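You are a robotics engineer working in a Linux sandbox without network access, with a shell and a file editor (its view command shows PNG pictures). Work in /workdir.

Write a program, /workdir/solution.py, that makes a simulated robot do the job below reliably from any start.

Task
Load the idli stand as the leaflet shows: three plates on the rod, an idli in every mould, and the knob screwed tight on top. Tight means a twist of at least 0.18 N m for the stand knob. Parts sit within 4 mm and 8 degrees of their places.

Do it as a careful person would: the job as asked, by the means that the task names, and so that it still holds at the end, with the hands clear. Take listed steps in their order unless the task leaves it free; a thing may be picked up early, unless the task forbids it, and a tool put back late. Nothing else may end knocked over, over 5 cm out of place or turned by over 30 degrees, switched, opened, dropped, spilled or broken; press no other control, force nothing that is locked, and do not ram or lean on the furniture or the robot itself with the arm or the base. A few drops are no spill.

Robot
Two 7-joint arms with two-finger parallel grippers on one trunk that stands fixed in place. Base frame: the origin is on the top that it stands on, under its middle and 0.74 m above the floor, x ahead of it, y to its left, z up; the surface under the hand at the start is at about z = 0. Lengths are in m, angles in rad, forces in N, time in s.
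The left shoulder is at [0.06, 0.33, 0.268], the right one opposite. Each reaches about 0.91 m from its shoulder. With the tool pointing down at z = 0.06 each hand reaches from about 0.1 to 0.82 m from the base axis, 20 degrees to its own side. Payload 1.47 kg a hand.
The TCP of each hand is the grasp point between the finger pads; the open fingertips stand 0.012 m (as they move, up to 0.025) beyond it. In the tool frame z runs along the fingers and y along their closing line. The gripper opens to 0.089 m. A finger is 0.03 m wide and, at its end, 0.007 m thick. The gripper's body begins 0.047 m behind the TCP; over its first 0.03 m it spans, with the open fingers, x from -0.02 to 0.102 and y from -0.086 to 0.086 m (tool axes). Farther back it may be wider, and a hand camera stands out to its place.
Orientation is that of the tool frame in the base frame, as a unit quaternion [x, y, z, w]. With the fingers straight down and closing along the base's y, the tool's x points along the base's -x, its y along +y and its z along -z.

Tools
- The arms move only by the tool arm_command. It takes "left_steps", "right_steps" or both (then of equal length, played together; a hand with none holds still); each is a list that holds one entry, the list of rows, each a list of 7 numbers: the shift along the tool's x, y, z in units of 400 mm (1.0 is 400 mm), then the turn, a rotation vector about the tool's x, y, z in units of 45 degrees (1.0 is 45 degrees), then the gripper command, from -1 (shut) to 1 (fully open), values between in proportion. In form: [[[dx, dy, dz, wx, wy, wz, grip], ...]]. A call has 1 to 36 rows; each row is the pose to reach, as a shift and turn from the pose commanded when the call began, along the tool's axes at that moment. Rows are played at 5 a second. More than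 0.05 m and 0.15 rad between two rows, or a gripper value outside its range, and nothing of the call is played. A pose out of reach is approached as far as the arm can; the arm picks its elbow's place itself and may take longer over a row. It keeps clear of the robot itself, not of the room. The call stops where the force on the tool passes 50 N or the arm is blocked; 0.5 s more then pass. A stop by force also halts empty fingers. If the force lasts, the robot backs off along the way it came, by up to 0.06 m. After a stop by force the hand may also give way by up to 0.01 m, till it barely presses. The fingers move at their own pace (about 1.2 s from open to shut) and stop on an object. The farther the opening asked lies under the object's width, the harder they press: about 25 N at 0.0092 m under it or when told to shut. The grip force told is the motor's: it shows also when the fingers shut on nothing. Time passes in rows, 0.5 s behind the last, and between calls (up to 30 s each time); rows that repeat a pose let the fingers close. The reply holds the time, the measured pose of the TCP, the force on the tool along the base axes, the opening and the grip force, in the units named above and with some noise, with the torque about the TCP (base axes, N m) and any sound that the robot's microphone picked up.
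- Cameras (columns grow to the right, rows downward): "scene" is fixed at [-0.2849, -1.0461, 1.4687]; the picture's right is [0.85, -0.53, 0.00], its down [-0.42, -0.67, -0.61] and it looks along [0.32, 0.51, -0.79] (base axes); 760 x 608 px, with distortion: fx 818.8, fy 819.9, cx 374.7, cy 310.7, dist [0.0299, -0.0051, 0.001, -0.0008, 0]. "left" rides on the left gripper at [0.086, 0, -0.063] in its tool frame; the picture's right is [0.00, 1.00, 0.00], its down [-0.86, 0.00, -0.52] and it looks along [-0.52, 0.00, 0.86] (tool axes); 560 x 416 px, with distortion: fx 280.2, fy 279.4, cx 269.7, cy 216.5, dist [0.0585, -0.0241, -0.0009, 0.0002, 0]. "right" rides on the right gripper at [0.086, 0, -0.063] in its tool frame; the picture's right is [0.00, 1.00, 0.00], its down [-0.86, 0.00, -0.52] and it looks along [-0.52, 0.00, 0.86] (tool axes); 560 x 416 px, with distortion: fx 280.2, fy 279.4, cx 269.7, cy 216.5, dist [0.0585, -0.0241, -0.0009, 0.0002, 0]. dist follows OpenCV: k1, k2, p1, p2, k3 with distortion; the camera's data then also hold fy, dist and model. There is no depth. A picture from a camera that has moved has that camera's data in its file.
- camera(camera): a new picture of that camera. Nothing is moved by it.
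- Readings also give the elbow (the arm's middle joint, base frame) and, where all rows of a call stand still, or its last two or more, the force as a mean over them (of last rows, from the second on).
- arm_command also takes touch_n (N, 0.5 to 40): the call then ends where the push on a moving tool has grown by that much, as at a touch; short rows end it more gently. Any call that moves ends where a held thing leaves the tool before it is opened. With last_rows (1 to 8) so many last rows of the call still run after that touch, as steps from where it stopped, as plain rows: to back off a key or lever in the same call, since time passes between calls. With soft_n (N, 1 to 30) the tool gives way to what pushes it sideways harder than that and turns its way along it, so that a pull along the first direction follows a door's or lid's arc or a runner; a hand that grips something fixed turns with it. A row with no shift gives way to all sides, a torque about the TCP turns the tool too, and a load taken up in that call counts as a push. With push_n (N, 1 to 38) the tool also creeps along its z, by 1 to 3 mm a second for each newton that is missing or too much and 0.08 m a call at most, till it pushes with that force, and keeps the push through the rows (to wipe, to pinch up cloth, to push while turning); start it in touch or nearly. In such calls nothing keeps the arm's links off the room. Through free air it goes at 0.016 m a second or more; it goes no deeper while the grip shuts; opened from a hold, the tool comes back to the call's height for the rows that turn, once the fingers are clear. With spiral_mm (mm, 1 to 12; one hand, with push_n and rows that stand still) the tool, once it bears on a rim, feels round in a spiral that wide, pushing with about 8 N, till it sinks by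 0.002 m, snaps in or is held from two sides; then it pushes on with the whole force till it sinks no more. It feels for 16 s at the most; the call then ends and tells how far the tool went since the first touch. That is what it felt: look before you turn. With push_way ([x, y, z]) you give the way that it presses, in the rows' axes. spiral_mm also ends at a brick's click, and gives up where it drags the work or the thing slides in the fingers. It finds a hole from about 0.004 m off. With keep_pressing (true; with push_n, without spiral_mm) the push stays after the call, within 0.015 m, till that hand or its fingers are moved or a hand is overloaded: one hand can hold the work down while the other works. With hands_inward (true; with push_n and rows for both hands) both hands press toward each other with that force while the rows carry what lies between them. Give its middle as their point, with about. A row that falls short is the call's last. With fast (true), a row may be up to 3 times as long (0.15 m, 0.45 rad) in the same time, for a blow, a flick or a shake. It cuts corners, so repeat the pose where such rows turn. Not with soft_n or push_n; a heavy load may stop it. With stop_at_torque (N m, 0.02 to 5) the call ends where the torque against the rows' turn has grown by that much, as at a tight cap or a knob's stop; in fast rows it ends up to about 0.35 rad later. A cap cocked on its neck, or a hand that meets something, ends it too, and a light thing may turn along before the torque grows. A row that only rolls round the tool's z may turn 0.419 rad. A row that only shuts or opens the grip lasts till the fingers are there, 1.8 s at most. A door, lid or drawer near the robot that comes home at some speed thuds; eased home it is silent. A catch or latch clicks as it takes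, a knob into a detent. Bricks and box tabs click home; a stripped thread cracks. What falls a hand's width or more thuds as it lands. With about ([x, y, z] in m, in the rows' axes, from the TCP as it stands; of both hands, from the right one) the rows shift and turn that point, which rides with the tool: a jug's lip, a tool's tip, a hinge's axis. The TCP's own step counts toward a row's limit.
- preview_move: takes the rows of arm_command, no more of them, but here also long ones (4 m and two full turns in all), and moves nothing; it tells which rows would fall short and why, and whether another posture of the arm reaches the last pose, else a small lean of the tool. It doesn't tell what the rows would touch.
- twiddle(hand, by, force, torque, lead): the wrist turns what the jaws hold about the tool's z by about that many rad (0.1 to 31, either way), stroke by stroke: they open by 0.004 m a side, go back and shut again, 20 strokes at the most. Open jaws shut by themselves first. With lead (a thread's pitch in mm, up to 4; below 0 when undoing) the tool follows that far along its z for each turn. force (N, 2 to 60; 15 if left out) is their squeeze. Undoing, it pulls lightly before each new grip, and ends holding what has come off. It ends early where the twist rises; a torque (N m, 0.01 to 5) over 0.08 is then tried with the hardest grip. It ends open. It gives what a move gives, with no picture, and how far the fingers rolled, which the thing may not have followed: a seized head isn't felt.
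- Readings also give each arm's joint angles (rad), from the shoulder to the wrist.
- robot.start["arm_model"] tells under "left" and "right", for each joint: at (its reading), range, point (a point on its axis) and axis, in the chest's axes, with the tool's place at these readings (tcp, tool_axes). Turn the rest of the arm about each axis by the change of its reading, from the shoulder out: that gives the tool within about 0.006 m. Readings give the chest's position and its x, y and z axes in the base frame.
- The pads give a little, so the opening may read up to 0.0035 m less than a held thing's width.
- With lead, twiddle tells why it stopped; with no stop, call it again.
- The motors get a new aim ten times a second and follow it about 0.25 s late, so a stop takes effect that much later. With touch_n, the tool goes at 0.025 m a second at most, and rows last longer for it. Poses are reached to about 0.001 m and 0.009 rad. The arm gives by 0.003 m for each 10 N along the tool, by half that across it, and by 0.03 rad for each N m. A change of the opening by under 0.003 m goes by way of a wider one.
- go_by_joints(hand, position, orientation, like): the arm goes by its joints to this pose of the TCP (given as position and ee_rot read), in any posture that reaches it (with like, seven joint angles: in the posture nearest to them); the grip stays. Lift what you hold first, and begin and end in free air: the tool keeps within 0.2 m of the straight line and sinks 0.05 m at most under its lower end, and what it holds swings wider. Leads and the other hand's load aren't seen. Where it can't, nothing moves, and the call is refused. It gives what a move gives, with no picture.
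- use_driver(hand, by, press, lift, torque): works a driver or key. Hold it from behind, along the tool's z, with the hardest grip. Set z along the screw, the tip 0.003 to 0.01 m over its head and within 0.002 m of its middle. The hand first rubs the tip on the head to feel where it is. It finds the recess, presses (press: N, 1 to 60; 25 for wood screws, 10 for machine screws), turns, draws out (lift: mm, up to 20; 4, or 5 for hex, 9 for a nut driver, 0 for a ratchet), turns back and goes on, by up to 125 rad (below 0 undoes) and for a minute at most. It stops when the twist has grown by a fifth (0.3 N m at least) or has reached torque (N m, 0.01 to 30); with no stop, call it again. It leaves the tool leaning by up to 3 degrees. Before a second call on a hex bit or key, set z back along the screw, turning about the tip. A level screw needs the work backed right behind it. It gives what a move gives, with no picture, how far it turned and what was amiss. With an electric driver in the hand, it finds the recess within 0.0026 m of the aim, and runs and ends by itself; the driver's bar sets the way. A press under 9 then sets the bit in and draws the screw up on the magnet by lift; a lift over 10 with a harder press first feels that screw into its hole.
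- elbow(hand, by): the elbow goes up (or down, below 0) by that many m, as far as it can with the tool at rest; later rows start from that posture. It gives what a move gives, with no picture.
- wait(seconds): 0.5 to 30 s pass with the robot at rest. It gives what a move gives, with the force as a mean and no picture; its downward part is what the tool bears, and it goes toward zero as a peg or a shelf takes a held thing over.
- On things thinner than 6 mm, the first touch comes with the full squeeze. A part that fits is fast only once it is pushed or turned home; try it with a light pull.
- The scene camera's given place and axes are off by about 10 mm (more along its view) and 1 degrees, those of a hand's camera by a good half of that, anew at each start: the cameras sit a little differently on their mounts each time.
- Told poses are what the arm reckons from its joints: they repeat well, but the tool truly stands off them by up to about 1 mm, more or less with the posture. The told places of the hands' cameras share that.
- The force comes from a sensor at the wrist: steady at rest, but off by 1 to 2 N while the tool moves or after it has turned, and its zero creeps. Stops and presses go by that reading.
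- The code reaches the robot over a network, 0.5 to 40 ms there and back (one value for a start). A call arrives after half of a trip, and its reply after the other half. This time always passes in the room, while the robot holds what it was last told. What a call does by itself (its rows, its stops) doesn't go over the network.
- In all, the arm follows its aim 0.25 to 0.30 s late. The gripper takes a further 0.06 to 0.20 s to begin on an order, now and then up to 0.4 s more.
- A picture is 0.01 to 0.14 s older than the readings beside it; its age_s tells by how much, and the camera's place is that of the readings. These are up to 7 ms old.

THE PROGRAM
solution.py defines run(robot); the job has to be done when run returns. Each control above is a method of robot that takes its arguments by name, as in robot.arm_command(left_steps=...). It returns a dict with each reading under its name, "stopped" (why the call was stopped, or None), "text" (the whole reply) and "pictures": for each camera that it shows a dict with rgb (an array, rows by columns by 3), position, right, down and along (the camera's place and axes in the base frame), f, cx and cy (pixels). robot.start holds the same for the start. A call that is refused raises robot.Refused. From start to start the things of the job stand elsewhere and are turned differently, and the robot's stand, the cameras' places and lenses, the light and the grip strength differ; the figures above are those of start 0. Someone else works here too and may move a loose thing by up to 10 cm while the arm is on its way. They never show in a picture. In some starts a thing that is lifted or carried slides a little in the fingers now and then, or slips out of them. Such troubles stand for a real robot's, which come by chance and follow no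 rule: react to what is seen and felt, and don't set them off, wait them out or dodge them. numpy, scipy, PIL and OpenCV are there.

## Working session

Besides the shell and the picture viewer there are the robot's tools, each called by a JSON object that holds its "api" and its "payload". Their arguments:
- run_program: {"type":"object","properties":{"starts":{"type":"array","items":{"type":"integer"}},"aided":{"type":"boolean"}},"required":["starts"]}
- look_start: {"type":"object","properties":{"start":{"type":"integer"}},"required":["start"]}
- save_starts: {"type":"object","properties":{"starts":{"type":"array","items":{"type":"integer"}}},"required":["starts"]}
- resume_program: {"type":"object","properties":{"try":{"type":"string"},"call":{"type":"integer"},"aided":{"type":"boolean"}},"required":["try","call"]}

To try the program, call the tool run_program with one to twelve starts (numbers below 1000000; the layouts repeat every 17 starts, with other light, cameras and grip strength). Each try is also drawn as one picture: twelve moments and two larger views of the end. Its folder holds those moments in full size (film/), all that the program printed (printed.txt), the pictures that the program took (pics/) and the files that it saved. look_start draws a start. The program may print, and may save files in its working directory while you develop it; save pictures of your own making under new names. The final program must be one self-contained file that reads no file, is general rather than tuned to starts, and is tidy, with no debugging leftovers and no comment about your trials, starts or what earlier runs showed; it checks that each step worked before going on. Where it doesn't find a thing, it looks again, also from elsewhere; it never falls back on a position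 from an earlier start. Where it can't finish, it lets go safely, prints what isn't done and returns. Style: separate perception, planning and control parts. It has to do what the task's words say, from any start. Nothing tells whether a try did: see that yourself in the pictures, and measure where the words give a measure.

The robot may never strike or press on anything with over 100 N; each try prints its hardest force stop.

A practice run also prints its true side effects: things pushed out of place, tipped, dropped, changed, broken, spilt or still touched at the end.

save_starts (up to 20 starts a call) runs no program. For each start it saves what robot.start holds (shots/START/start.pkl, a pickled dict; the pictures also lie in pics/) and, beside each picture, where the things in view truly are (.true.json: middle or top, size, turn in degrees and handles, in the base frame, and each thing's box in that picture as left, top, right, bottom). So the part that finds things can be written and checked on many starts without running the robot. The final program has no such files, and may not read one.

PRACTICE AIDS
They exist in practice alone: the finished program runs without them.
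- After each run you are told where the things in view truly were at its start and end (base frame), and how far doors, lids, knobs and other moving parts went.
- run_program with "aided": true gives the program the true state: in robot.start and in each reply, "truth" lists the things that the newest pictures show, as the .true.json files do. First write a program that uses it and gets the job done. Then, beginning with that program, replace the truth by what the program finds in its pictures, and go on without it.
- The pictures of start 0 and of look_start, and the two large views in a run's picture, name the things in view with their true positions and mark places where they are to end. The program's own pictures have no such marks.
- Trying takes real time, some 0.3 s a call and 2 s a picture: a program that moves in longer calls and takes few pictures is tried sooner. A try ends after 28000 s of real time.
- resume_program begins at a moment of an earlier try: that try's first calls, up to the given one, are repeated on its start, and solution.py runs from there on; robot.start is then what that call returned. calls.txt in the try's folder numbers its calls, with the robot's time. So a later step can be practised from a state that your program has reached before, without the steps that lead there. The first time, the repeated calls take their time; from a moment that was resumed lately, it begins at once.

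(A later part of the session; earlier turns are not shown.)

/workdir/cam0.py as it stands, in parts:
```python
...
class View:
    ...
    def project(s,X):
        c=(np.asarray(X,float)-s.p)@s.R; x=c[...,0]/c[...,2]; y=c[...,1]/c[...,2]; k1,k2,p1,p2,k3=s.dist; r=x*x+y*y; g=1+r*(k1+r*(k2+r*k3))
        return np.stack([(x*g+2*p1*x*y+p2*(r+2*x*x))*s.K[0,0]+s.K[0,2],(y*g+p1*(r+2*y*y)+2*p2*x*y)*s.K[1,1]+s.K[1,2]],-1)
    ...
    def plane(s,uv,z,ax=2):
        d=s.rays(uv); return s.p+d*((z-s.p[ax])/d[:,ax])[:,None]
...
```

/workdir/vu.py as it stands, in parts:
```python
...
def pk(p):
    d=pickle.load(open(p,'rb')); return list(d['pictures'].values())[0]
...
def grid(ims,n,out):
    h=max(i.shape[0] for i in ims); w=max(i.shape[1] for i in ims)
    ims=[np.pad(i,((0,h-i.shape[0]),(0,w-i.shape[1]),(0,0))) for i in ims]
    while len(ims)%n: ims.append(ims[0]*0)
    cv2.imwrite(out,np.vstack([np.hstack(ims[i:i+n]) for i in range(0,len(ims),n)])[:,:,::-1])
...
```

{"api": "resume_program", "payload": {"try": "005_start0", "call": 209, "aided": true}}

```text
start 0: the program ran to its end; ended at 305 s after 15 calls; force stops 0; side effects: idli knob is still touched; picture: runs/008_start0/film.png
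truly, at the start (base frame, m): idli stand foot middle [0.268, -0.02, 0.072], turned -90.0 degrees; idli plate middle [0.208, 0.181, 0.019], turned -87.0 degrees; frozen idli middle [0.303, -0.144, 0.015], turned -125.0 degrees; frozen idli middle [0.222, -0.345, 0.017], turned -17.0 degrees; frozen idli middle [0.121, -0.448, 0.013], turned -23.0 degrees; idli plate middle [0.501, 0.182, 0.019], turned -34.0 degrees; frozen idli middle [0.402, -0.497, 0.013], turned -97.0 degrees; frozen idli middle [0.282, -0.486, 0.013], turned 162.0 degrees; idli plate middle [0.332, 0.44, 0.019], turned 45.0 degrees; frozen idli middle [0.268, -0.246, 0.017], turned 95.0 degrees; frozen idli middle [0.358, -0.252, 0.017], turned -118.0 degrees; frozen idli middle [0.396, -0.368, 0.017], turned -90.0 degrees; stand knob middle [0.426, -0.087, 0.015], turned -158.0 degrees; steel tray middle [0.318, -0.29, 0.005], turned -90.0 degrees; idli stand leaflet middle [0.603, -0.165, 0.133], turned -92.0 degrees
truly, at the end (base frame, m): idli stand foot middle [0.271, -0.019, 0.072], turned -91.0 degrees; idli plate middle [0.271, -0.019, 0.115], turned -100.0 degrees; frozen idli middle [0.294, -0.062, 0.036], turned -96.0 degrees; frozen idli middle [0.221, -0.016, 0.114], turned 169.0 degrees; frozen idli middle [0.294, 0.019, 0.114], turned 98.0 degrees; idli plate middle [0.271, -0.019, 0.077], turned -31.0 degrees; frozen idli middle [0.245, -0.062, 0.075], turned -39.0 degrees; frozen idli middle [0.288, -0.062, 0.112], turned -135.0 degrees; idli plate middle [0.271, -0.019, 0.039], turned 30.0 degrees; frozen idli middle [0.222, -0.019, 0.036], turned 95.0 degrees; stand knob middle [0.278, -0.019, 0.163], turned 145.0 degrees; steel tray middle [0.318, -0.29, 0.005],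 turned -90.0 degrees; idli stand leaflet middle [0.603, -0.165, 0.133], turned -92.0 degrees
55], 145.0, 0)]
   TRUTH [(' foot', [0.271, -0.019, 0.072], -91.0, 0), ('plate', [0.271, -0.019, 0.115], -100.0, 0), ('plate', [0.271, -0.019, 0.077], -31.0, 0), ('plate', [0.271, -0.019, 0.039], 30.0, 0), (' knob', [0.274, -0.015, 0.162], 145.0, 0)]
right t 297.6 pos [0.2734, -0.0153, 0.1802] err [0.4 0.7 5.2] rot [ 0.14 -0.08  0.  ] F [0.0, -0.3, 0.4] M [0.04, -0.01, 0.0] op 0.0317 24.2 q [0.627, -0.255, 0.337, 2.436, 0.099, 0.949, 0.394] stopped in row 5 (right hand): the force on the tool changed by as much as was asked; the commanded pose now lies on the row's line, as far along as the tool got []
   TRUTH [(' foot', [0.271, -0.019, 0.072], -91.0, 0), ('plate', [0.271, -0.019, 0.115], -100.0, 0), ('plate', [0.271, -0.019, 0.077], -31.0, 0), ('plate', [0.271, -0.019, 0.039], 30.0, 0), (' knob', [0.274, -0.015, 0.16], 145.0, 0)]
   TRUTH [(' foot', [0.271, -0.019, 0.072], -91.0, 0), ('plate', [0.271, -0.019, 0.115], -100.0, 0), ('plate', [0.271, -0.019, 0.077], -31.0, 0), ('plate', [0.271, -0.019, 0.039], 30.0, 0), (' knob', [0.273, -0.021, 0.163], 145.0, 0)]
right t 301.1 pos [0.2723, -0.0206, 0.1794] err [-0.7  0.4  4.4] rot [-0.03  0.11 -0.  ] F [-0.9, -0.5, 0.3] M [0.1, -0.01, 0.0] op 0.0317 25.0 q [0.627, -0.271, 0.332, 2.454, 0.105, 0.948, 0.384] stopped in row 5 (right hand): the force on the tool changed by as much as was asked; the commanded pose now lies on the row's line, as far along as the tool got []
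   TRUTH [(' foot', [0.271, -0.019, 0.072], -91.0, 0), ('plate', [0.271, -0.019, 0.115], -100.0, 0), ('plate', [0.271, -0.019, 0.077], -31.0, 0), ('plate', [0.271, -0.019, 0.039], 30.0, 0), (' knob', [0.273, -0.02, 0.159], 145.0, 0)]
   TRUTH [(' foot', [0.271, -0.019, 0.072], -91.0, 0), ('plate', [0.271, -0.019, 0.115], -100.0, 0), ('plate', [0.271, -0.019, 0.077], -31.0, 0), ('plate', [0.271, -0.019, 0.039], 30.0, 0), (' knob', [0.278, -0.019, 0.163], 145.0, 0)]
right t 304.5 pos [0.277, -0.0197, 0.1803] err [ 0.  -0.7  5.3] rot [-0.08 -0.14  0.  ] F [0.0, -0.6, 0.3] M [0.05, 0.02, 0.0] op 0.0317 24.8 q [0.62, -0.258, 0.33, 2.44, 0.098, 0.949, 0.38] stopped in row 5 (right hand): the force on the tool changed by as much as was asked; the commanded pose now lies on the row's line, as far along as the tool got []
   TRUTH [(' foot', [0.271, -0.019, 0.072], -91.0, 0), ('plate', [0.271, -0.019, 0.115], -100.0, 0), ('plate', [0.271, -0.019, 0.077], -31.0, 0), ('plate', [0.271, -0.019, 0.039], 30.0, 0), (' knob', [0.278, -0.019, 0.16], 145.0, 0)]
```

```bash
cd /workdir; cat > /tmp/s.sh <<'E'
sed -E "s/ q \[[^]]*\]//; s/ rot \[[^]]*\]//; s/: the force.*//; s/\('plate', \[[0-9., -]*(0.039|0.077|0.115)\][^)]*\),? ?//g" $1 | cut -c1-200
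E
sh /tmp/s.sh runs/008_start0/printed.txt | head -6
```

```text
   TRUTH [(' foot', [0.273, -0.019, 0.072], -91.0, 0), (' knob', [0.275, -0.019, 0.164], 145.0, 0)]
right t 291.0 pos [0.2744, -0.019, 0.1799] err [-0.1  0.   4.9] F [-0.8, -0.6, 0.3] M [0.01, -0.01, 0.0] op 0.0317 24.3 stopped in row 5 (right hand)
   TRUTH [(' foot', [0.273, -0.019, 0.072], -91.0, 0), (' knob', [0.275, -0.019, 0.159], 145.0, 0)]
   TRUTH [(' foot', [0.273, -0.019, 0.072], -91.0, 0), (' knob', [0.272, -0.018, 0.163], 145.0, 0)]
right t 294.3 pos [0.2721, -0.0194, 0.1759] err [ 0.6 -0.4  0.9] F [2.0, -0.7, -0.8] M [0.08, 0.07, 0.04] op 0.0317 24.4 None []
   TRUTH [(' foot', [0.273, -0.019, 0.072], -91.0, 0), (' knob', [0.273, -0.019, 0.155], 145.0, 0)]
```

{"api": "resume_program", "payload": {"try": "005_start0", "call": 144, "aided": true}}

```text
start 0: the program ran to its end; ended at 206 s after 15 calls; force stops 0; side effects: idli plate0 is still touched; picture: runs/009_start0/film.png
truly, at the start (base frame, m): idli stand foot middle [0.268, -0.02, 0.072], turned -90.0 degrees; idli plate middle [0.208, 0.181, 0.019], turned -87.0 degrees; frozen idli middle [0.303, -0.144, 0.015], turned -125.0 degrees; frozen idli middle [0.222, -0.345, 0.017], turned -17.0 degrees; frozen idli middle [0.121, -0.448, 0.013], turned -23.0 degrees; idli plate middle [0.501, 0.182, 0.019], turned -34.0 degrees; frozen idli middle [0.402, -0.497, 0.013], turned -97.0 degrees; frozen idli middle [0.282, -0.486, 0.013], turned 162.0 degrees; idli plate middle [0.332, 0.44, 0.019], turned 45.0 degrees; frozen idli middle [0.268, -0.246, 0.017], turned 95.0 degrees; frozen idli middle [0.358, -0.252, 0.017], turned -118.0 degrees; frozen idli middle [0.396, -0.368, 0.017], turned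 -90.0 degrees; stand knob middle [0.426, -0.087, 0.015], turned -158.0 degrees; steel tray middle [0.318, -0.29, 0.005], turned -90.0 degrees; idli stand leaflet middle [0.603, -0.165, 0.133], turned -92.0 degrees
truly, at the end (base frame, m): idli stand foot middle [0.267, -0.019, 0.072], turned -90.0 degrees; idli plate middle [0.272, -0.02, 0.169], turned -99.0 degrees; frozen idli middle [0.291, -0.061, 0.036], turned -94.0 degrees; frozen idli middle [0.222, -0.345, 0.017], turned -17.0 degrees; frozen idli middle [0.121, -0.448, 0.013], turned -23.0 degrees; idli plate middle [0.267, -0.018, 0.077], turned -30.0 degrees; frozen idli middle [0.241, -0.064, 0.075], turned -38.0 degrees; frozen idli middle [0.112, -0.091, 0.013], turned 107.0 degrees; idli plate middle [0.267, -0.019, 0.039], turned 31.0 degrees; frozen idli middle [0.218, -0.019, 0.036], turned 97.0 degrees; frozen idli middle [0.29, 0.022, 0.036], turned 146.0 degrees; frozen idli middle [0.241, 0.021, 0.075], turned -150.0 degrees; stand knob middle [0.426, -0.087, 0.015], turned -158.0 degrees; steel tray middle [0.318, -0.29, 0.005], turned -90.0 degrees; idli stand leaflet middle [0.603, -0.165, 0.133], turned -92.0 degrees
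 [1.4, 1.0, -1.2] M [0.03, -0.08, 0.01] op 0.0173 25.3 q [0.703, 0.098, 0.087, 2.093, 0.433, 1.316, -2.391] None []
   TRUTH [(' foot', [0.267, -0.02, 0.072], -90.0, 0), ('plate', [0.268, -0.02, 0.155], -99.0, 4), ('plate', [0.268, -0.02, 0.077], -30.0, 0), ('plate', [0.267, -0.02, 0.039], 31.0, 0)]
   TRUTH [(' foot', [0.266, -0.02, 0.072], -90.0, 0), ('plate', [0.269, -0.017, 0.168], -99.0, 4), ('plate', [0.267, -0.02, 0.077], -30.0, 0), ('plate', [0.266, -0.02, 0.039], 31.0, 0)]
left t 198.4 pos [0.2758, -0.0164, 0.1842] err [-0.4 -0.4  6. ] rot [-0.01  0.11 -0.  ] F [-0.1, 0.1, -1.0] M [-0.01, -0.02, 0.0] op 0.0173 24.9 q [0.696, 0.086, 0.087, 2.091, 0.431, 1.332, -2.391] stopped in row 7 (left hand): the force on the tool changed by as much as was asked; the commanded pose now lies on the row's line, as far along as the tool got []
   TRUTH [(' foot', [0.267, -0.019, 0.072], -90.0, 0), ('plate', [0.268, -0.018, 0.16], -99.0, 4), ('plate', [0.267, -0.018, 0.077], -30.0, 0), ('plate', [0.267, -0.019, 0.039], 31.0, 0)]
   TRUTH [(' foot', [0.267, -0.019, 0.072], -90.0, 0), ('plate', [0.268, -0.022, 0.168], -99.0, 4), ('plate', [0.267, -0.018, 0.077], -30.0, 0), ('plate', [0.267, -0.019, 0.039], 31.0, 0)]
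left t 202.0 pos [0.2766, -0.0211, 0.1872] err [ 0.4 -0.1  9. ] rot [ 0.01 -0.11  0.  ] F [0.1, 0.0, 0.4] M [0.04, -0.04, -0.01] op 0.0173 24.2 q [0.695, 0.093, 0.094, 2.073, 0.431, 1.339, -2.382] stopped in row 7 (left hand): the force on the tool changed by as much as was asked; the commanded pose now lies on the row's line, as far along as the tool got []
   TRUTH [(' foot', [0.267, -0.019, 0.072], -90.0, 0), ('plate', [0.269, -0.022, 0.164], -99.0, 4), ('plate', [0.267, -0.018, 0.077], -30.0, 0), ('plate', [0.267, -0.019, 0.039], 31.0, 0)]
   TRUTH [(' foot', [0.267, -0.019, 0.072], -90.0, 0), ('plate', [0.272, -0.02, 0.169], -99.0, 4), ('plate', [0.267, -0.018, 0.077], -30.0, 0), ('plate', [0.267, -0.019, 0.039], 31.0, 0)]
left t 205.6 pos [0.2797, -0.0187, 0.1867] err [-0.5  0.3  8.5] rot [0. 0. 0.] F [0.3, 0.5, 0.1] M [0.01, 0.0, -0.01] op 0.0173 24.5 q [0.688, 0.096, 0.093, 2.07, 0.428, 1.34, -2.388] stopped in row 6 (left hand): the force on the tool changed by as much as was asked; the commanded pose now lies on the row's line, as far along as the tool got []
   TRUTH [(' foot', [0.267, -0.019, 0.072], -90.0, 0), ('plate', [0.272, -0.02, 0.163], -99.0, 5), ('plate', [0.267, -0.018, 0.077], -30.0, 0), ('plate', [0.267, -0.019, 0.039], 31.0, 0)]
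```

```bash
cd /workdir; sh /tmp/s.sh runs/009_start0/printed.txt
```

```text
   TRUTH [(' foot', [0.269, -0.02, 0.072], -90.0, 0), ('plate', [0.271, -0.02, 0.168], -90.0, 0), ]
left t 190.7 pos [0.2783, -0.0187, 0.1777] err [ 0.6  0.3 -0.5] F [-0.5, 0.5, -1.1] M [-0.01, 0.0, 0.01] op 0.0173 24.9 None []
   TRUTH [(' foot', [0.269, -0.02, 0.072], -90.0, 0), ('plate', [0.27, -0.02, 0.154], -99.0, 5), ]
   TRUTH [(' foot', [0.269, -0.02, 0.072], -90.0, 0), ('plate', [0.267, -0.02, 0.169], -99.0, 5), ]
left t 194.7 pos [0.2752, -0.0192, 0.1785] err [ 0.5 -0.2  0.3] F [1.4, 1.0, -1.2] M [0.03, -0.08, 0.01] op 0.0173 25.3 None []
   TRUTH [(' foot', [0.267, -0.02, 0.072], -90.0, 0), ('plate', [0.268, -0.02, 0.155], -99.0, 4), ]
   TRUTH [(' foot', [0.266, -0.02, 0.072], -90.0, 0), ('plate', [0.269, -0.017, 0.168], -99.0, 4), ]
left t 198.4 pos [0.2758, -0.0164, 0.1842] err [-0.4 -0.4  6. ] F [-0.1, 0.1, -1.0] M [-0.01, -0.02, 0.0] op 0.0173 24.9 stopped in row 7 (left hand)
   TRUTH [(' foot', [0.267, -0.019, 0.072], -90.0, 0), ('plate', [0.268, -0.018, 0.16], -99.0, 4), ]
   TRUTH [(' foot', [0.267, -0.019, 0.072], -90.0, 0), ('plate', [0.268, -0.022, 0.168], -99.0, 4), ]
left t 202.0 pos [0.2766, -0.0211, 0.1872] err [ 0.4 -0.1  9. ] F [0.1, 0.0, 0.4] M [0.04, -0.04, -0.01] op 0.0173 24.2 stopped in row 7 (left hand)
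   TRUTH [(' foot', [0.267, -0.019, 0.072], -90.0, 0), ('plate', [0.269, -0.022, 0.164], -99.0, 4), ]
   TRUTH [(' foot', [0.267, -0.019, 0.072], -90.0, 0), ('plate', [0.272, -0.02, 0.169], -99.0, 4), ]
left t 205.6 pos [0.2797, -0.0187, 0.1867] err [-0.5  0.3  8.5] F [0.3, 0.5, 0.1] M [0.01, 0.0, -0.01] op 0.0173 24.5 stopped in row 6 (left hand)
   TRUTH [(' foot', [0.267, -0.019, 0.072], -90.0, 0), ('plate', [0.272, -0.02, 0.163], -99.0, 5), ]
```

{"api": "save_starts", "payload": {"starts": [17,18,19,20,21,22,23,24,25,26,27,28,29,30,31,32,33,34,35,36]}}

```text
shots/17: start.pkl, pics/000_scene.true.json, pics/000_right.true.json, pics/000_left.true.json
shots/18: start.pkl, pics/000_scene.true.json, pics/000_right.true.json, pics/000_left.true.json
shots/19: start.pkl, pics/000_scene.true.json, pics/000_right.true.json, pics/000_left.true.json
shots/20: start.pkl, pics/000_scene.true.json, pics/000_right.true.json, pics/000_left.true.json
shots/21: start.pkl, pics/000_scene.true.json, pics/000_right.true.json, pics/000_left.true.json
shots/22: start.pkl, pics/000_scene.true.json, pics/000_right.true.json, pics/000_left.true.json
shots/23: start.pkl, pics/000_scene.true.json, pics/000_right.true.json, pics/000_left.true.json
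shots/24: start.pkl, pics/000_scene.true.json, pics/000_right.true.json, pics/000_left.true.json
shots/25: start.pkl, pics/000_scene.true.json, pics/000_right.true.json, pics/000_left.true.json
shots/26: start.pkl, pics/000_scene.true.json, pics/000_right.true.json, pics/000_left.true.json
shots/27: start.pkl, pics/000_scene.true.json, pics/000_right.true.json, pics/000_left.true.json
shots/28: start.pkl, pics/000_scene.true.json, pics/000_right.true.json, pics/000_left.true.json
shots/29: start.pkl, pics/000_scene.true.json, pics/000_right.true.json, pics/000_left.true.json
shots/30: start.pkl, pics/000_scene.true.json, pics/000_right.true.json, pics/000_left.true.json
shots/31: start.pkl, pics/000_scene.true.json, pics/000_right.true.json, pics/000_left.true.json
shots/32: start.pkl, pics/000_scene.true.json, pics/000_right.true.json, pics/000_left.true.json
shots/33: start.pkl, pics/000_scene.true.json, pics/000_right.true.json, pics/000_left.true.json
shots/34: start.pkl, pics/000_scene.true.json, pics/000_right.true.json, pics/000_left.true.json
shots/35: start.pkl, pics/000_scene.true.json, pics/000_right.true.json, pics/000_left.true.json
shots/36: start.pkl, pics/000_scene.true.json, pics/000_right.true.json, pics/000_left.true.json
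```

{"api": "save_starts", "payload": {"starts": [37,38,39,40,41,42,43,44,45,46,47,48,49,50,51,52,53,54,55,56]}}

```text
shots/37: start.pkl, pics/000_scene.true.json, pics/000_right.true.json, pics/000_left.true.json
shots/38: start.pkl, pics/000_scene.true.json, pics/000_right.true.json, pics/000_left.true.json
shots/39: start.pkl, pics/000_scene.true.json, pics/000_right.true.json, pics/000_left.true.json
shots/40: start.pkl, pics/000_scene.true.json, pics/000_right.true.json, pics/000_left.true.json
shots/41: start.pkl, pics/000_scene.true.json, pics/000_right.true.json, pics/000_left.true.json
shots/42: start.pkl, pics/000_scene.true.json, pics/000_right.true.json, pics/000_left.true.json
shots/43: start.pkl, pics/000_scene.true.json, pics/000_right.true.json, pics/000_left.true.json
shots/44: start.pkl, pics/000_scene.true.json, pics/000_right.true.json, pics/000_left.true.json
shots/45: start.pkl, pics/000_scene.true.json, pics/000_right.true.json, pics/000_left.true.json
shots/46: start.pkl, pics/000_scene.true.json, pics/000_right.true.json, pics/000_left.true.json
shots/47: start.pkl, pics/000_scene.true.json, pics/000_right.true.json, pics/000_left.true.json
shots/48: start.pkl, pics/000_scene.true.json, pics/000_right.true.json, pics/000_left.true.json
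shots/49: start.pkl, pics/000_scene.true.json, pics/000_right.true.json, pics/000_left.true.json
shots/50: start.pkl, pics/000_scene.true.json, pics/000_right.true.json, pics/000_left.true.json
shots/51: start.pkl, pics/000_scene.true.json, pics/000_right.true.json, pics/000_left.true.json
shots/52: start.pkl, pics/000_scene.true.json, pics/000_right.true.json, pics/000_left.true.json
shots/53: start.pkl, pics/000_scene.true.json, pics/000_right.true.json, pics/000_left.true.json
shots/54: start.pkl, pics/000_scene.true.json, pics/000_right.true.json, pics/000_left.true.json
shots/55: start.pkl, pics/000_scene.true.json, pics/000_right.true.json, pics/000_left.true.json
shots/56: start.pkl, pics/000_scene.true.json, pics/000_right.true.json, pics/000_left.true.json
```

```bash
cd /workdir
cat > /tmp/c.py <<'E'
import sys; sys.path.insert(0,'/workdir')
from vu import *; from cam0 import *
np.set_printoptions(precision=2,suppress=True,linewidth=200)
rows={}; ims=[]
for s in range(57):
    d=pickle.load(open(f'shots/{s}/start.pkl','rb'))
    if s>=17:
        a={(x['name'],tuple(x['centre'])) for x in json.load(open(f'shots/{s}/pics/000_scene.true.json'))['things']}; b={(x['name'],tuple(x['centre'])) for x in json.load(open(f'shots/{s%17}/pics/000_scene.true.json'))['things']}
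        if a-b: print(s,a-b)
        if s%8==0: print({k:(p['f'],p['cx'],p['rgb'].shape,p['model']) for k,p in d['pictures'].items()},d['left_position'],d['pictures']['scene']['position'])
    for h in('left','right'):
        v=View(d['pictures'][h]); T=json.load(open(f'shots/{s}/pics/000_{h}.true.json'))['things']
        L=np.log(cv2.GaussianBlur(v.rgb.astype(np.float32),(0,0),1.2)+8); F=np.dstack([L[...,1]-L[...,0],L[...,1]-L[...,2],L[...,1]])
        g=F[...,0]+F[...,1]; k=(g>0.3)&(F[...,1]<0.6); tab=np.median(F[k],0); rows.setdefault('table',[]).append(tab)
        rows.setdefault('table p2',[]).append(np.percentile(F[cv2.erode(k.astype(np.uint8),np.ones((7,7)))>0],2,axis=0)-tab)
        rows.setdefault('table p98',[]).append(np.percentile(F[cv2.erode(k.astype(np.uint8),np.ones((7,7)))>0],98,axis=0)-tab)
        k2=(F[...,1]>0.7)
        if k2.sum()>300: rows.setdefault('leaf',[]).append(np.median(F[k2],0)-tab)
        n=np.median(np.abs((v.rgb-cv2.GaussianBlur(v.rgb.astype(np.float32),(0,0),2))[k]))*1.5; rows.setdefault('noise',[]).append([n,n,n])
        ims.append((tab[0],tab[2],n,v.rgb))
        for t in T:
            if 'box' not in t or t['name'] in('idli stand foot','steel tray','idli stand leaflet'): continue
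            u=v.project(np.array(t['centre'])+([0.06,0,-0.007] if 'plate' in t['name'] else 0)).astype(int)
            if 10<u[0]<550 and 10<u[1]<260: rows.setdefault(t['name'],[]).append(F[u[1],u[0]]-tab)
for k,r in rows.items(): print(k,len(r),*np.percentile(r,[0,5,50,95,100],axis=0).T)
sel=[min(ims,key=lambda x:x[0]),max(ims,key=lambda x:x[0]),min(ims,key=lambda x:x[1]),max(ims,key=lambda x:x[1]),max(ims,key=lambda x:x[2]),min(ims,key=lambda x:x[2])]
grid([x[3] for x in sel],3,'v/a.png')
E
python3 /tmp/c.py
```

```text
18 {('frozen idli', (0.125, -0.213, 0.013)), ('idli plate', (0.167, 0.077, 0.019))}
21 {('frozen idli', (0.277, -0.116, 0.017))}
22 {('frozen idli', (0.266, -0.501, 0.013)), ('idli stand leaflet', (0.66, -0.162, 0.133))}
24 {('idli stand leaflet', (0.669, -0.352, 0.133))}
{'scene': (591.5, 374.7, (608, 760, 3), 'radial'), 'right': (280.2, 269.7, (416, 560, 3), 'radial'), 'left': (280.2, 269.7, (416, 560, 3), 'radial')} [0.4617, -0.0343, 0.2251] [ 0.11 -0.8   1.01]
30 {('stand knob', (0.26, 0.172, 0.015)), ('frozen idli', (0.367, -0.373, 0.013)), ('frozen idli', (0.244, -0.396, 0.013)), ('frozen idli', (0.442, 0.032, 0.013)), ('idli plate', (0.576, 0.27, 0.019))}
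31 {('steel tray', (0.333, -0.329, 0.005)), ('idli stand foot', (0.233, -0.054, 0.072)), ('frozen idli', (0.333, -0.329, 0.017)), ('frozen idli', (0.081, -0.516, 0.013))}
32 {('frozen idli', (0.339, 0.17, 0.013)), ('idli plate', (0.534, 0.272, 0.019)), ('idli stand leaflet', (0.654, -0.06, 0.133)), ('frozen idli', (0.261, -0.375, 0.013)), ('frozen idli', (0.2, -0.28, 0.013))}
{'scene': (818.8, 374.7, (608, 760, 3), 'radial'), 'right': (280.2, 269.7, (416, 560, 3), 'radial'), 'left': (280.2, 269.7, (416, 560, 3), 'radial')} [0.4119, 0.2111, 0.2893] [-0.1   0.24  1.53]
34 {('frozen idli', (0.112, -0.091, 0.013))}
35 {('frozen idli', (0.443, -0.605, 0.013)), ('idli stand leaflet', (0.674, -0.253, 0.133)), ('idli plate', (0.471, 0.337, 0.019)), ('frozen idli', (0.224, -0.569, 0.013)), ('idli plate', (0.167, 0.077, 0.019))}
38 {('frozen idli', (0.133, -0.117, 0.013)), ('frozen idli', (0.088, 0.084, 0.013)), ('idli stand leaflet', (0.662, 0.045, 0.133)), ('frozen idli', (0.495, 0.122, 0.013)), ('idli plate', (0.386, 0.652, 0.019))}
39 {('frozen idli', (0.266, -0.501, 0.013)), ('idli stand leaflet', (0.66, -0.162, 0.133))}
{'scene': (818.8, 374.7, (608, 760, 3), 'radial'), 'right': (280.2, 269.7, (416, 560, 3), 'radial'), 'left': (280.2, 269.7, (416, 560, 3), 'radial')} [0.387, 0.0615, 0.3056] [-0.05 -0.31  1.45]
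41 {('idli stand leaflet', (0.669, -0.352, 0.133))}
44 {('frozen idli', (0.188, -0.437, 0.013)), ('idli plate', (0.269, 0.174, 0.019))}
48 {('frozen idli', (0.131, -0.182, 0.013))}
{'scene': (818.8, 374.7, (608, 760, 3), 'radial'), 'right': (280.2, 269.7, (416, 560, 3), 'radial'), 'left': (280.2, 269.7, (416, 560, 3), 'radial')} [0.388, -0.0559, 0.2984] [-0.67 -0.88  0.88]
49 {('frozen idli', (0.339, 0.17, 0.013)), ('idli plate', (0.534, 0.272, 0.019)), ('idli stand leaflet', (0.654, -0.06, 0.133)), ('frozen idli', (0.261, -0.375, 0.013)), ('frozen idli', (0.2, -0.28, 0.013))}
51 {('frozen idli', (0.112, -0.091, 0.013))}
52 {('frozen idli', (0.443, -0.605, 0.013)), ('idli stand leaflet', (0.674, -0.253, 0.133)), ('idli plate', (0.471, 0.337, 0.019)), ('frozen idli', (0.224, -0.569, 0.013)), ('idli plate', (0.167, 0.077, 0.019))}
55 {('frozen idli', (0.277, -0.116, 0.017))}
{'scene': (613.8, 374.7, (608, 760, 3), 'radial'), 'right': (280.2, 269.7, (416, 560, 3), 'radial'), 'left': (280.2, 269.7, (416, 560, 3), 'radial')} [0.4257, 0.1819, 0.2555] [0.05 0.27 1.12]
table 114 [0.19 0.21 0.26 0.31 0.41] [0.08 0.13 0.18 0.23 0.26] [4.53 4.63 4.78 4.92 4.99]
table p2 114 [-0.05 -0.04 -0.04 -0.03 -0.03] [-0.04 -0.03 -0.02 -0.02 -0.01] [-0.36 -0.33 -0.27 -0.23 -0.2 ]
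table p98 114 [0.03 0.03 0.03 0.04 0.04] [0.01 0.02 0.02 0.02 0.03] [0.06 0.07 0.11 0.17 0.31]
leaf 102 [0.17 0.18 0.2  0.21 0.21] [0.57 0.61 0.65 0.71 0.73] [-0.16  0.02  0.17  0.23  0.27]
noise 114 [0.78 0.84 1.48 2.55 2.67] [0.78 0.84 1.48 2.55 2.67] [0.78 0.84 1.48 2.55 2.67]
frozen idli 399 [-0.34 -0.33 -0.32 -0.3  -0.24] [-0.08 -0.07 -0.06 -0.05 -0.04] [0.38 0.5  0.57 0.64 0.71]
idli plate 104 [-0.34 -0.31 -0.3  -0.26 -0.22] [-0.21 -0.18 -0.13 -0.11 -0.11] [0.12 0.17 0.3  0.71 0.85]
stand knob 68 [-0.35 -0.34 -0.31 -0.11 -0.  ] [-0.16 -0.15 -0.13 -0.02  0.01] [-1.33 -1.2  -0.82 -0.54 -0.39]
```

View /workdir/v/a.png

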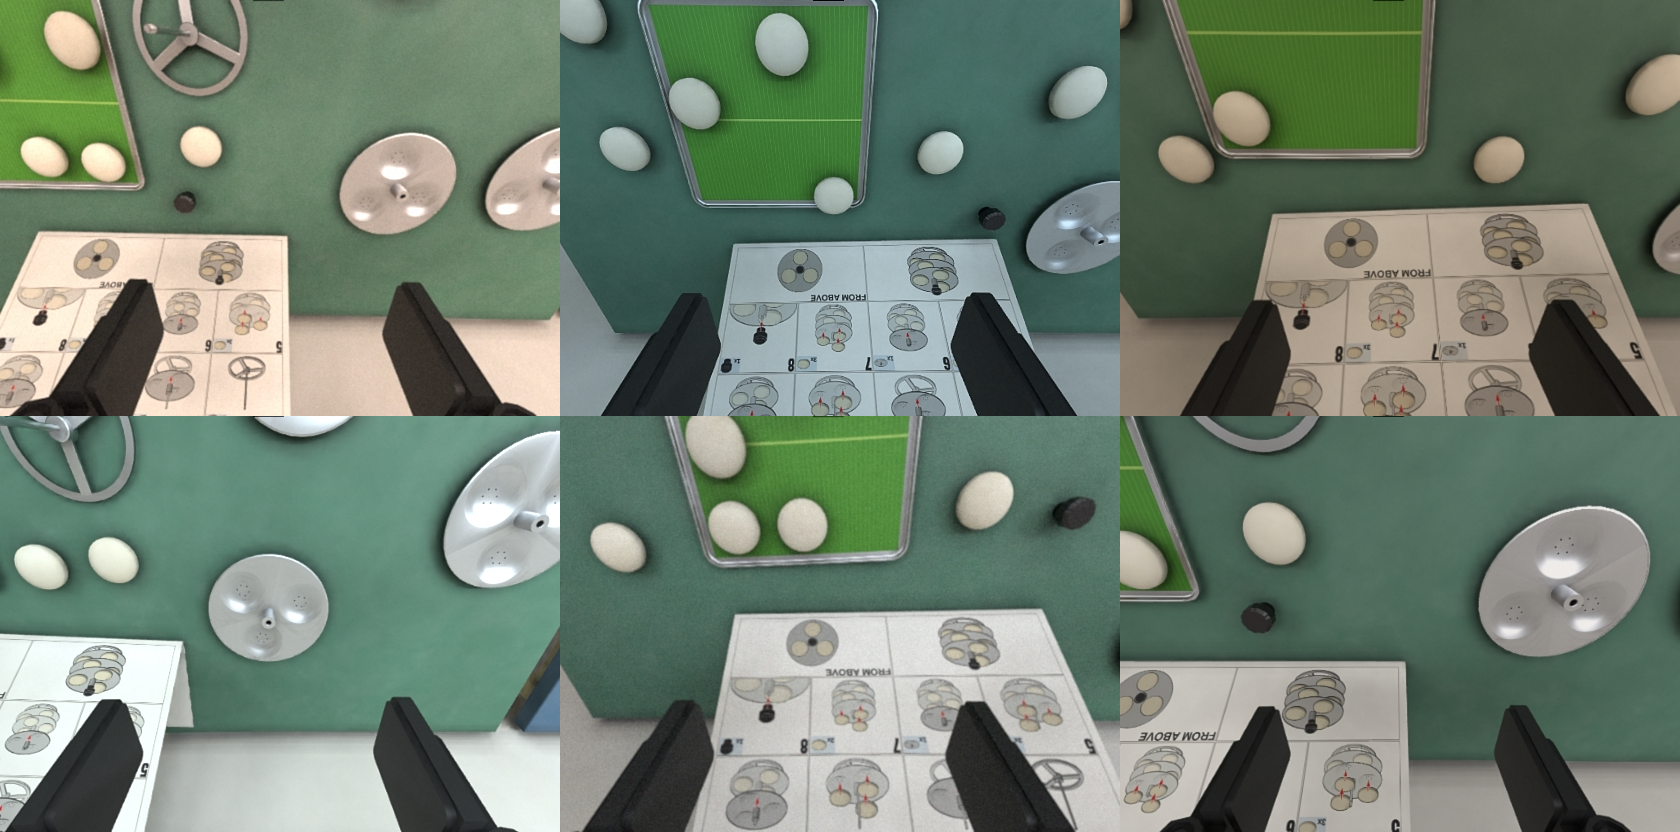

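```bash
cd /workdir; cat > /tmp/d.py <<'E'
import sys; sys.path.insert(0,'/workdir')
from vu import *; from cam0 import *
from scipy.optimize import least_squares
np.set_printoptions(precision=2,suppress=True,linewidth=200)
R='runs/003_start0/'; x0=np.load('/tmp/m0.npy'); m=x0[:6]
V=lambda n:View(pk(R+n+'.pkl'),m); fl=lambda x,y:(559-x,415-y)
vs=[V('m0'),V('m1'),V('m2')]
print('bracket',tri(vs,[fl(267,257),fl(257,241),fl(282,253)])*1000,tri(vs,[fl(313,257),fl(297,253),fl(321,241)])*1000)
print('mast foot',vs[0].plane([fl(290,289),fl(256,262)],0)*1000, 'pole',vs[1].plane([fl(308,205),fl(295,203),fl(336,0),fl(319,0)],0,1)*1000)
print('table back',vs[0].plane([fl(100,206)],0)*1000)
print('base', V('g0').plane([fl(447,300),fl(520,300),fl(440,195),fl(440,180),fl(465,160),fl(437,368)],-0.33,1)*1000)
def edges(v,P,N,w=4):
    L=np.log(cv2.GaussianBlur(v.rgb.astype(np.float32),(0,0),0.7)+8); I=cv2.GaussianBlur(v.rgb.astype(np.float32),(0,0),0.7); G=I[...,0]-I[...,1]*0.72
    t=np.arange(-w,w+.01,.1); Q=P[:,None]+t[None,:,None]*N[:,None]; g=ndi.map_coordinates(G,[Q[...,1],Q[...,0]],order=3); d=-np.gradient(g,axis=1)
    return P+t[d.argmax(1)][:,None]*N
a=np.linspace(0,2*np.pi,60,endpoint=False); N=np.c_[np.cos(a),np.sin(a)]; b=np.linspace(0,2*np.pi,180,endpoint=False)
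def rev(c,prof): return np.concatenate([np.c_[c[0]+r*np.cos(b),c[1]+r*np.sin(b),0*b+z] for r,z in prof])/1000
def sil(v,X): u=v.project(X); return u[(u@N.T).argmax(0)]
def fit(views,f,x):
    for w in (6,3):
        E=[edges(v,sil(v,f(x)),N,w) for v in views]
        r=least_squares(lambda x:np.concatenate([((sil(v,f(x))-e)*N).sum(1) for v,e in zip(views,E)]),x,loss='cauchy',f_scale=0.3); x=r.x
    print(x,np.median(np.abs(r.fun)),np.median(r.fun.reshape(len(views),-1),axis=1))
fit([V(f'p{i}') for i in (0,1,2,3,4,5,6,7,8,9,10)],lambda x:rev(x,[(x[2],x[3]),(x[2],x[4])]),np.array([332.4,440.3,83,12.5,10.5]))
fit([V(f'f{i}') for i in range(8)],lambda x:rev(x,[(x[2],x[3])]),np.array([268,-20,66,5.]))
vs=[V(n) for n in 'f0 f1 f2 f3 f4 f5 f6 f7 m0 m1 m2 m3'.split()]; vs=[v for v in vs if np.all(np.abs(v.project([.112,-.091,.013])-[280,160])<[240,120])]; print(len(vs))
t=np.linspace(-np.pi/2,np.pi/2,21)
idl=lambda x:rev(x,[(x[3]*np.abs(np.cos(s))**x[5],x[2]+x[4]*np.sign(s)*np.abs(np.sin(s))**x[5]) for s in t])
fit(vs,idl,np.array([112,-91,12.5,28,12.5,1]))
E
python3 /tmp/d.py; python3 -c "
from vu import *
R='runs/005_start0/'
z=lambda n,x,y,w=80:cv2.resize(pk(R+n+'.pkl')['rgb'][y-w:y+w,x-w:x+w],(480,480),interpolation=cv2.INTER_CUBIC)
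grid([z('iheld22',272,285),z('on0',270,255,40),z('on1',270,260,40),z('on2',270,265,40),z('down2',270,305,40),z('kover',272,265)],3,'v/b.png')"
```

```text
bracket [ 65.51 -24.38  98.65] [ 66.53  25.56 102.01]
mast foot [[ 48.93   1.02   0.  ]
 [  4.54 -49.36   0.  ]] pole [[-18.55   0.    98.39]
 [ 18.38   0.   131.89]
 [-57.23   0.   311.26]
 [-20.35   0.   315.35]]
table back [[-119.79 -337.99    0.  ]]
base [[ 111.67 -330.    122.14]
 [   3.29 -330.    122.84]
 [ 118.83 -330.    283.6 ]
 [ 118.56 -330.    306.87]
 [  80.74 -330.    337.35]
 [ 129.65 -330.     19.85]]
[332.45 440.29  83.61  12.4   12.4 ] 0.2088847882676711 [ 0.    0.01  0.1   0.2  -0.19 -0.25  0.21  0.   -0.2   0.19  0.25]
[268.46 -19.45  66.02   5.36] 0.21081476863470355 [-0.01 -0.01  0.05  0.09  0.15  0.01  0.09  0.01]
8
[110.73 -91.04  10.82  28.06   7.05   0.38] 0.3974868600786934 [ 0.03  0.14  0.13  0.01 -0.04  0.02 -0.14  0.05]/tmp/d.py:28: RuntimeWarning: divide by zero encountered in scalar power
  idl=lambda x:rev(x,[(x[3]*np.abs(np.cos(s))**x[5],x[2]+x[4]*np.sign(s)*np.abs(np.sin(s))**x[5]) for s in t])
/tmp/d.py:28: RuntimeWarning: invalid value encountered in scalar multiply
  idl=lambda x:rev(x,[(x[3]*np.abs(np.cos(s))**x[5],x[2]+x[4]*np.sign(s)*np.abs(np.sin(s))**x[5]) for s in t])
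```

View /workdir/v/b.png

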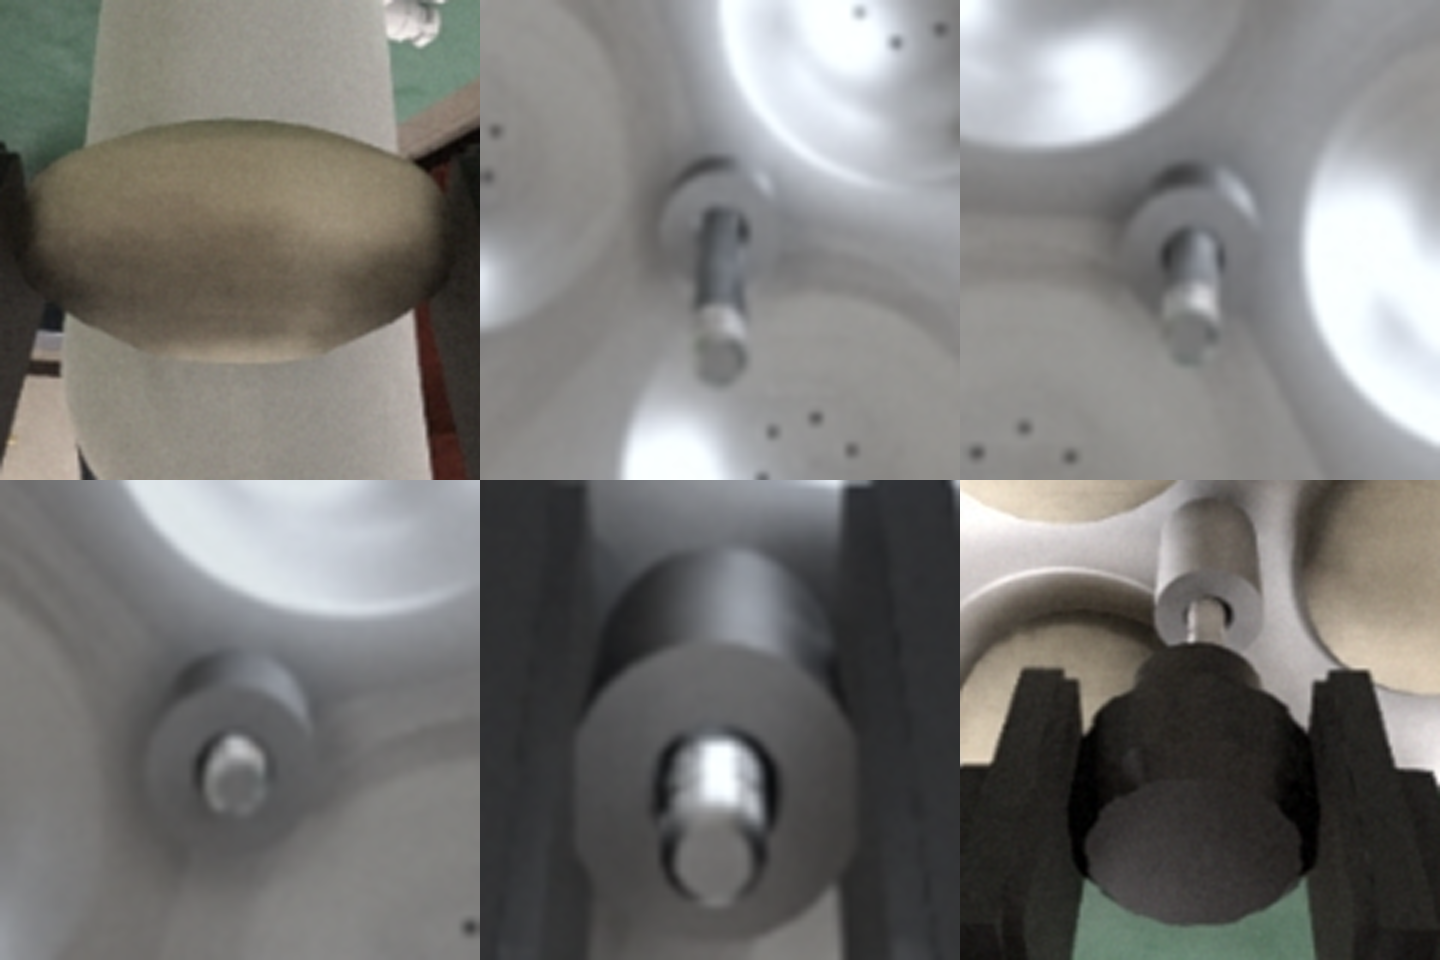

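```bash
cd /workdir
cat > /tmp/e.py <<'E'
import sys; sys.path.insert(0,'/workdir')
from vu import *; from cam0 import *
np.set_printoptions(precision=2,suppress=True,linewidth=200)
for n in 'p0 p1 p2 p3 p4 p6 p7 p9 f0 f3 f5 k1 k3 m3'.split():
    d=pickle.load(open(f'runs/003_start0/{n}.pkl','rb')); v=View(d['pictures']['left']); r=d['reading']
    R=Rot.from_quat(r['left_ee_rot'])
    print(n,R.inv().apply(v.p0-r['left_position'])*1000, v.R0.T@(r['left_position']-v.p0)*1000,(R.inv()*Rot.from_matrix(v.R0)).as_euler('YXZ',degrees=True))
E
python3 /tmp/e.py
```

```text
p0 [ 85.34   0.02 -63.48] [ 0.09 40.29 98.44] [-31.1    0.06  90.03]
p1 [ 85.9    0.3  -63.83] [-0.23 40.61 99.02] [-31.09   0.03  90.02]
p2 [ 85.59  -0.33 -63.95] [ 0.6  40.28 98.96] [-31.09   0.14  90.03]
p3 [ 86.3  -0.6 -63.3] [ 0.63 41.27 98.75] [-31.06   0.02  89.99]
p4 [ 86.42  -0.53 -63.37] [ 0.67 41.38 98.85] [-31.03   0.06  90.06]
p6 [ 86.75  -0.18 -63.44] [ 0.29 41.46 99.15] [-31.13   0.02  90.11]
p7 [ 86.71   0.45 -63.56] [-0.47 41.18 99.31] [-31.24  -0.01  89.99]
p9 [ 85.8   -0.52 -63.6 ] [ 0.65 40.62 98.78] [-31.1    0.04  90.09]
f0 [ 86.5   -0.73 -63.8 ] [ 0.87 41.13 99.3 ] [-31.09   0.04  90.1 ]
f3 [ 85.65  -0.36 -63.29] [ 0.46 40.55 98.48] [-31.16   0.06  90.  ]
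f5 [ 86.     0.72 -63.6 ] [-0.58 40.68 98.93] [-31.16   0.03  90.12]
k1 [ 86.62   0.35 -63.87] [-0.21 40.98 99.52] [-31.22   0.06  90.03]
k3 [ 87.2   -0.21 -63.02] [ 0.14 41.99 99.06] [-31.17  -0.07  90.06]
m3 [ 86.35  -0.65 -63.15] [ 0.72 41.35 98.67] [-31.08  -0.01  90.12]
```

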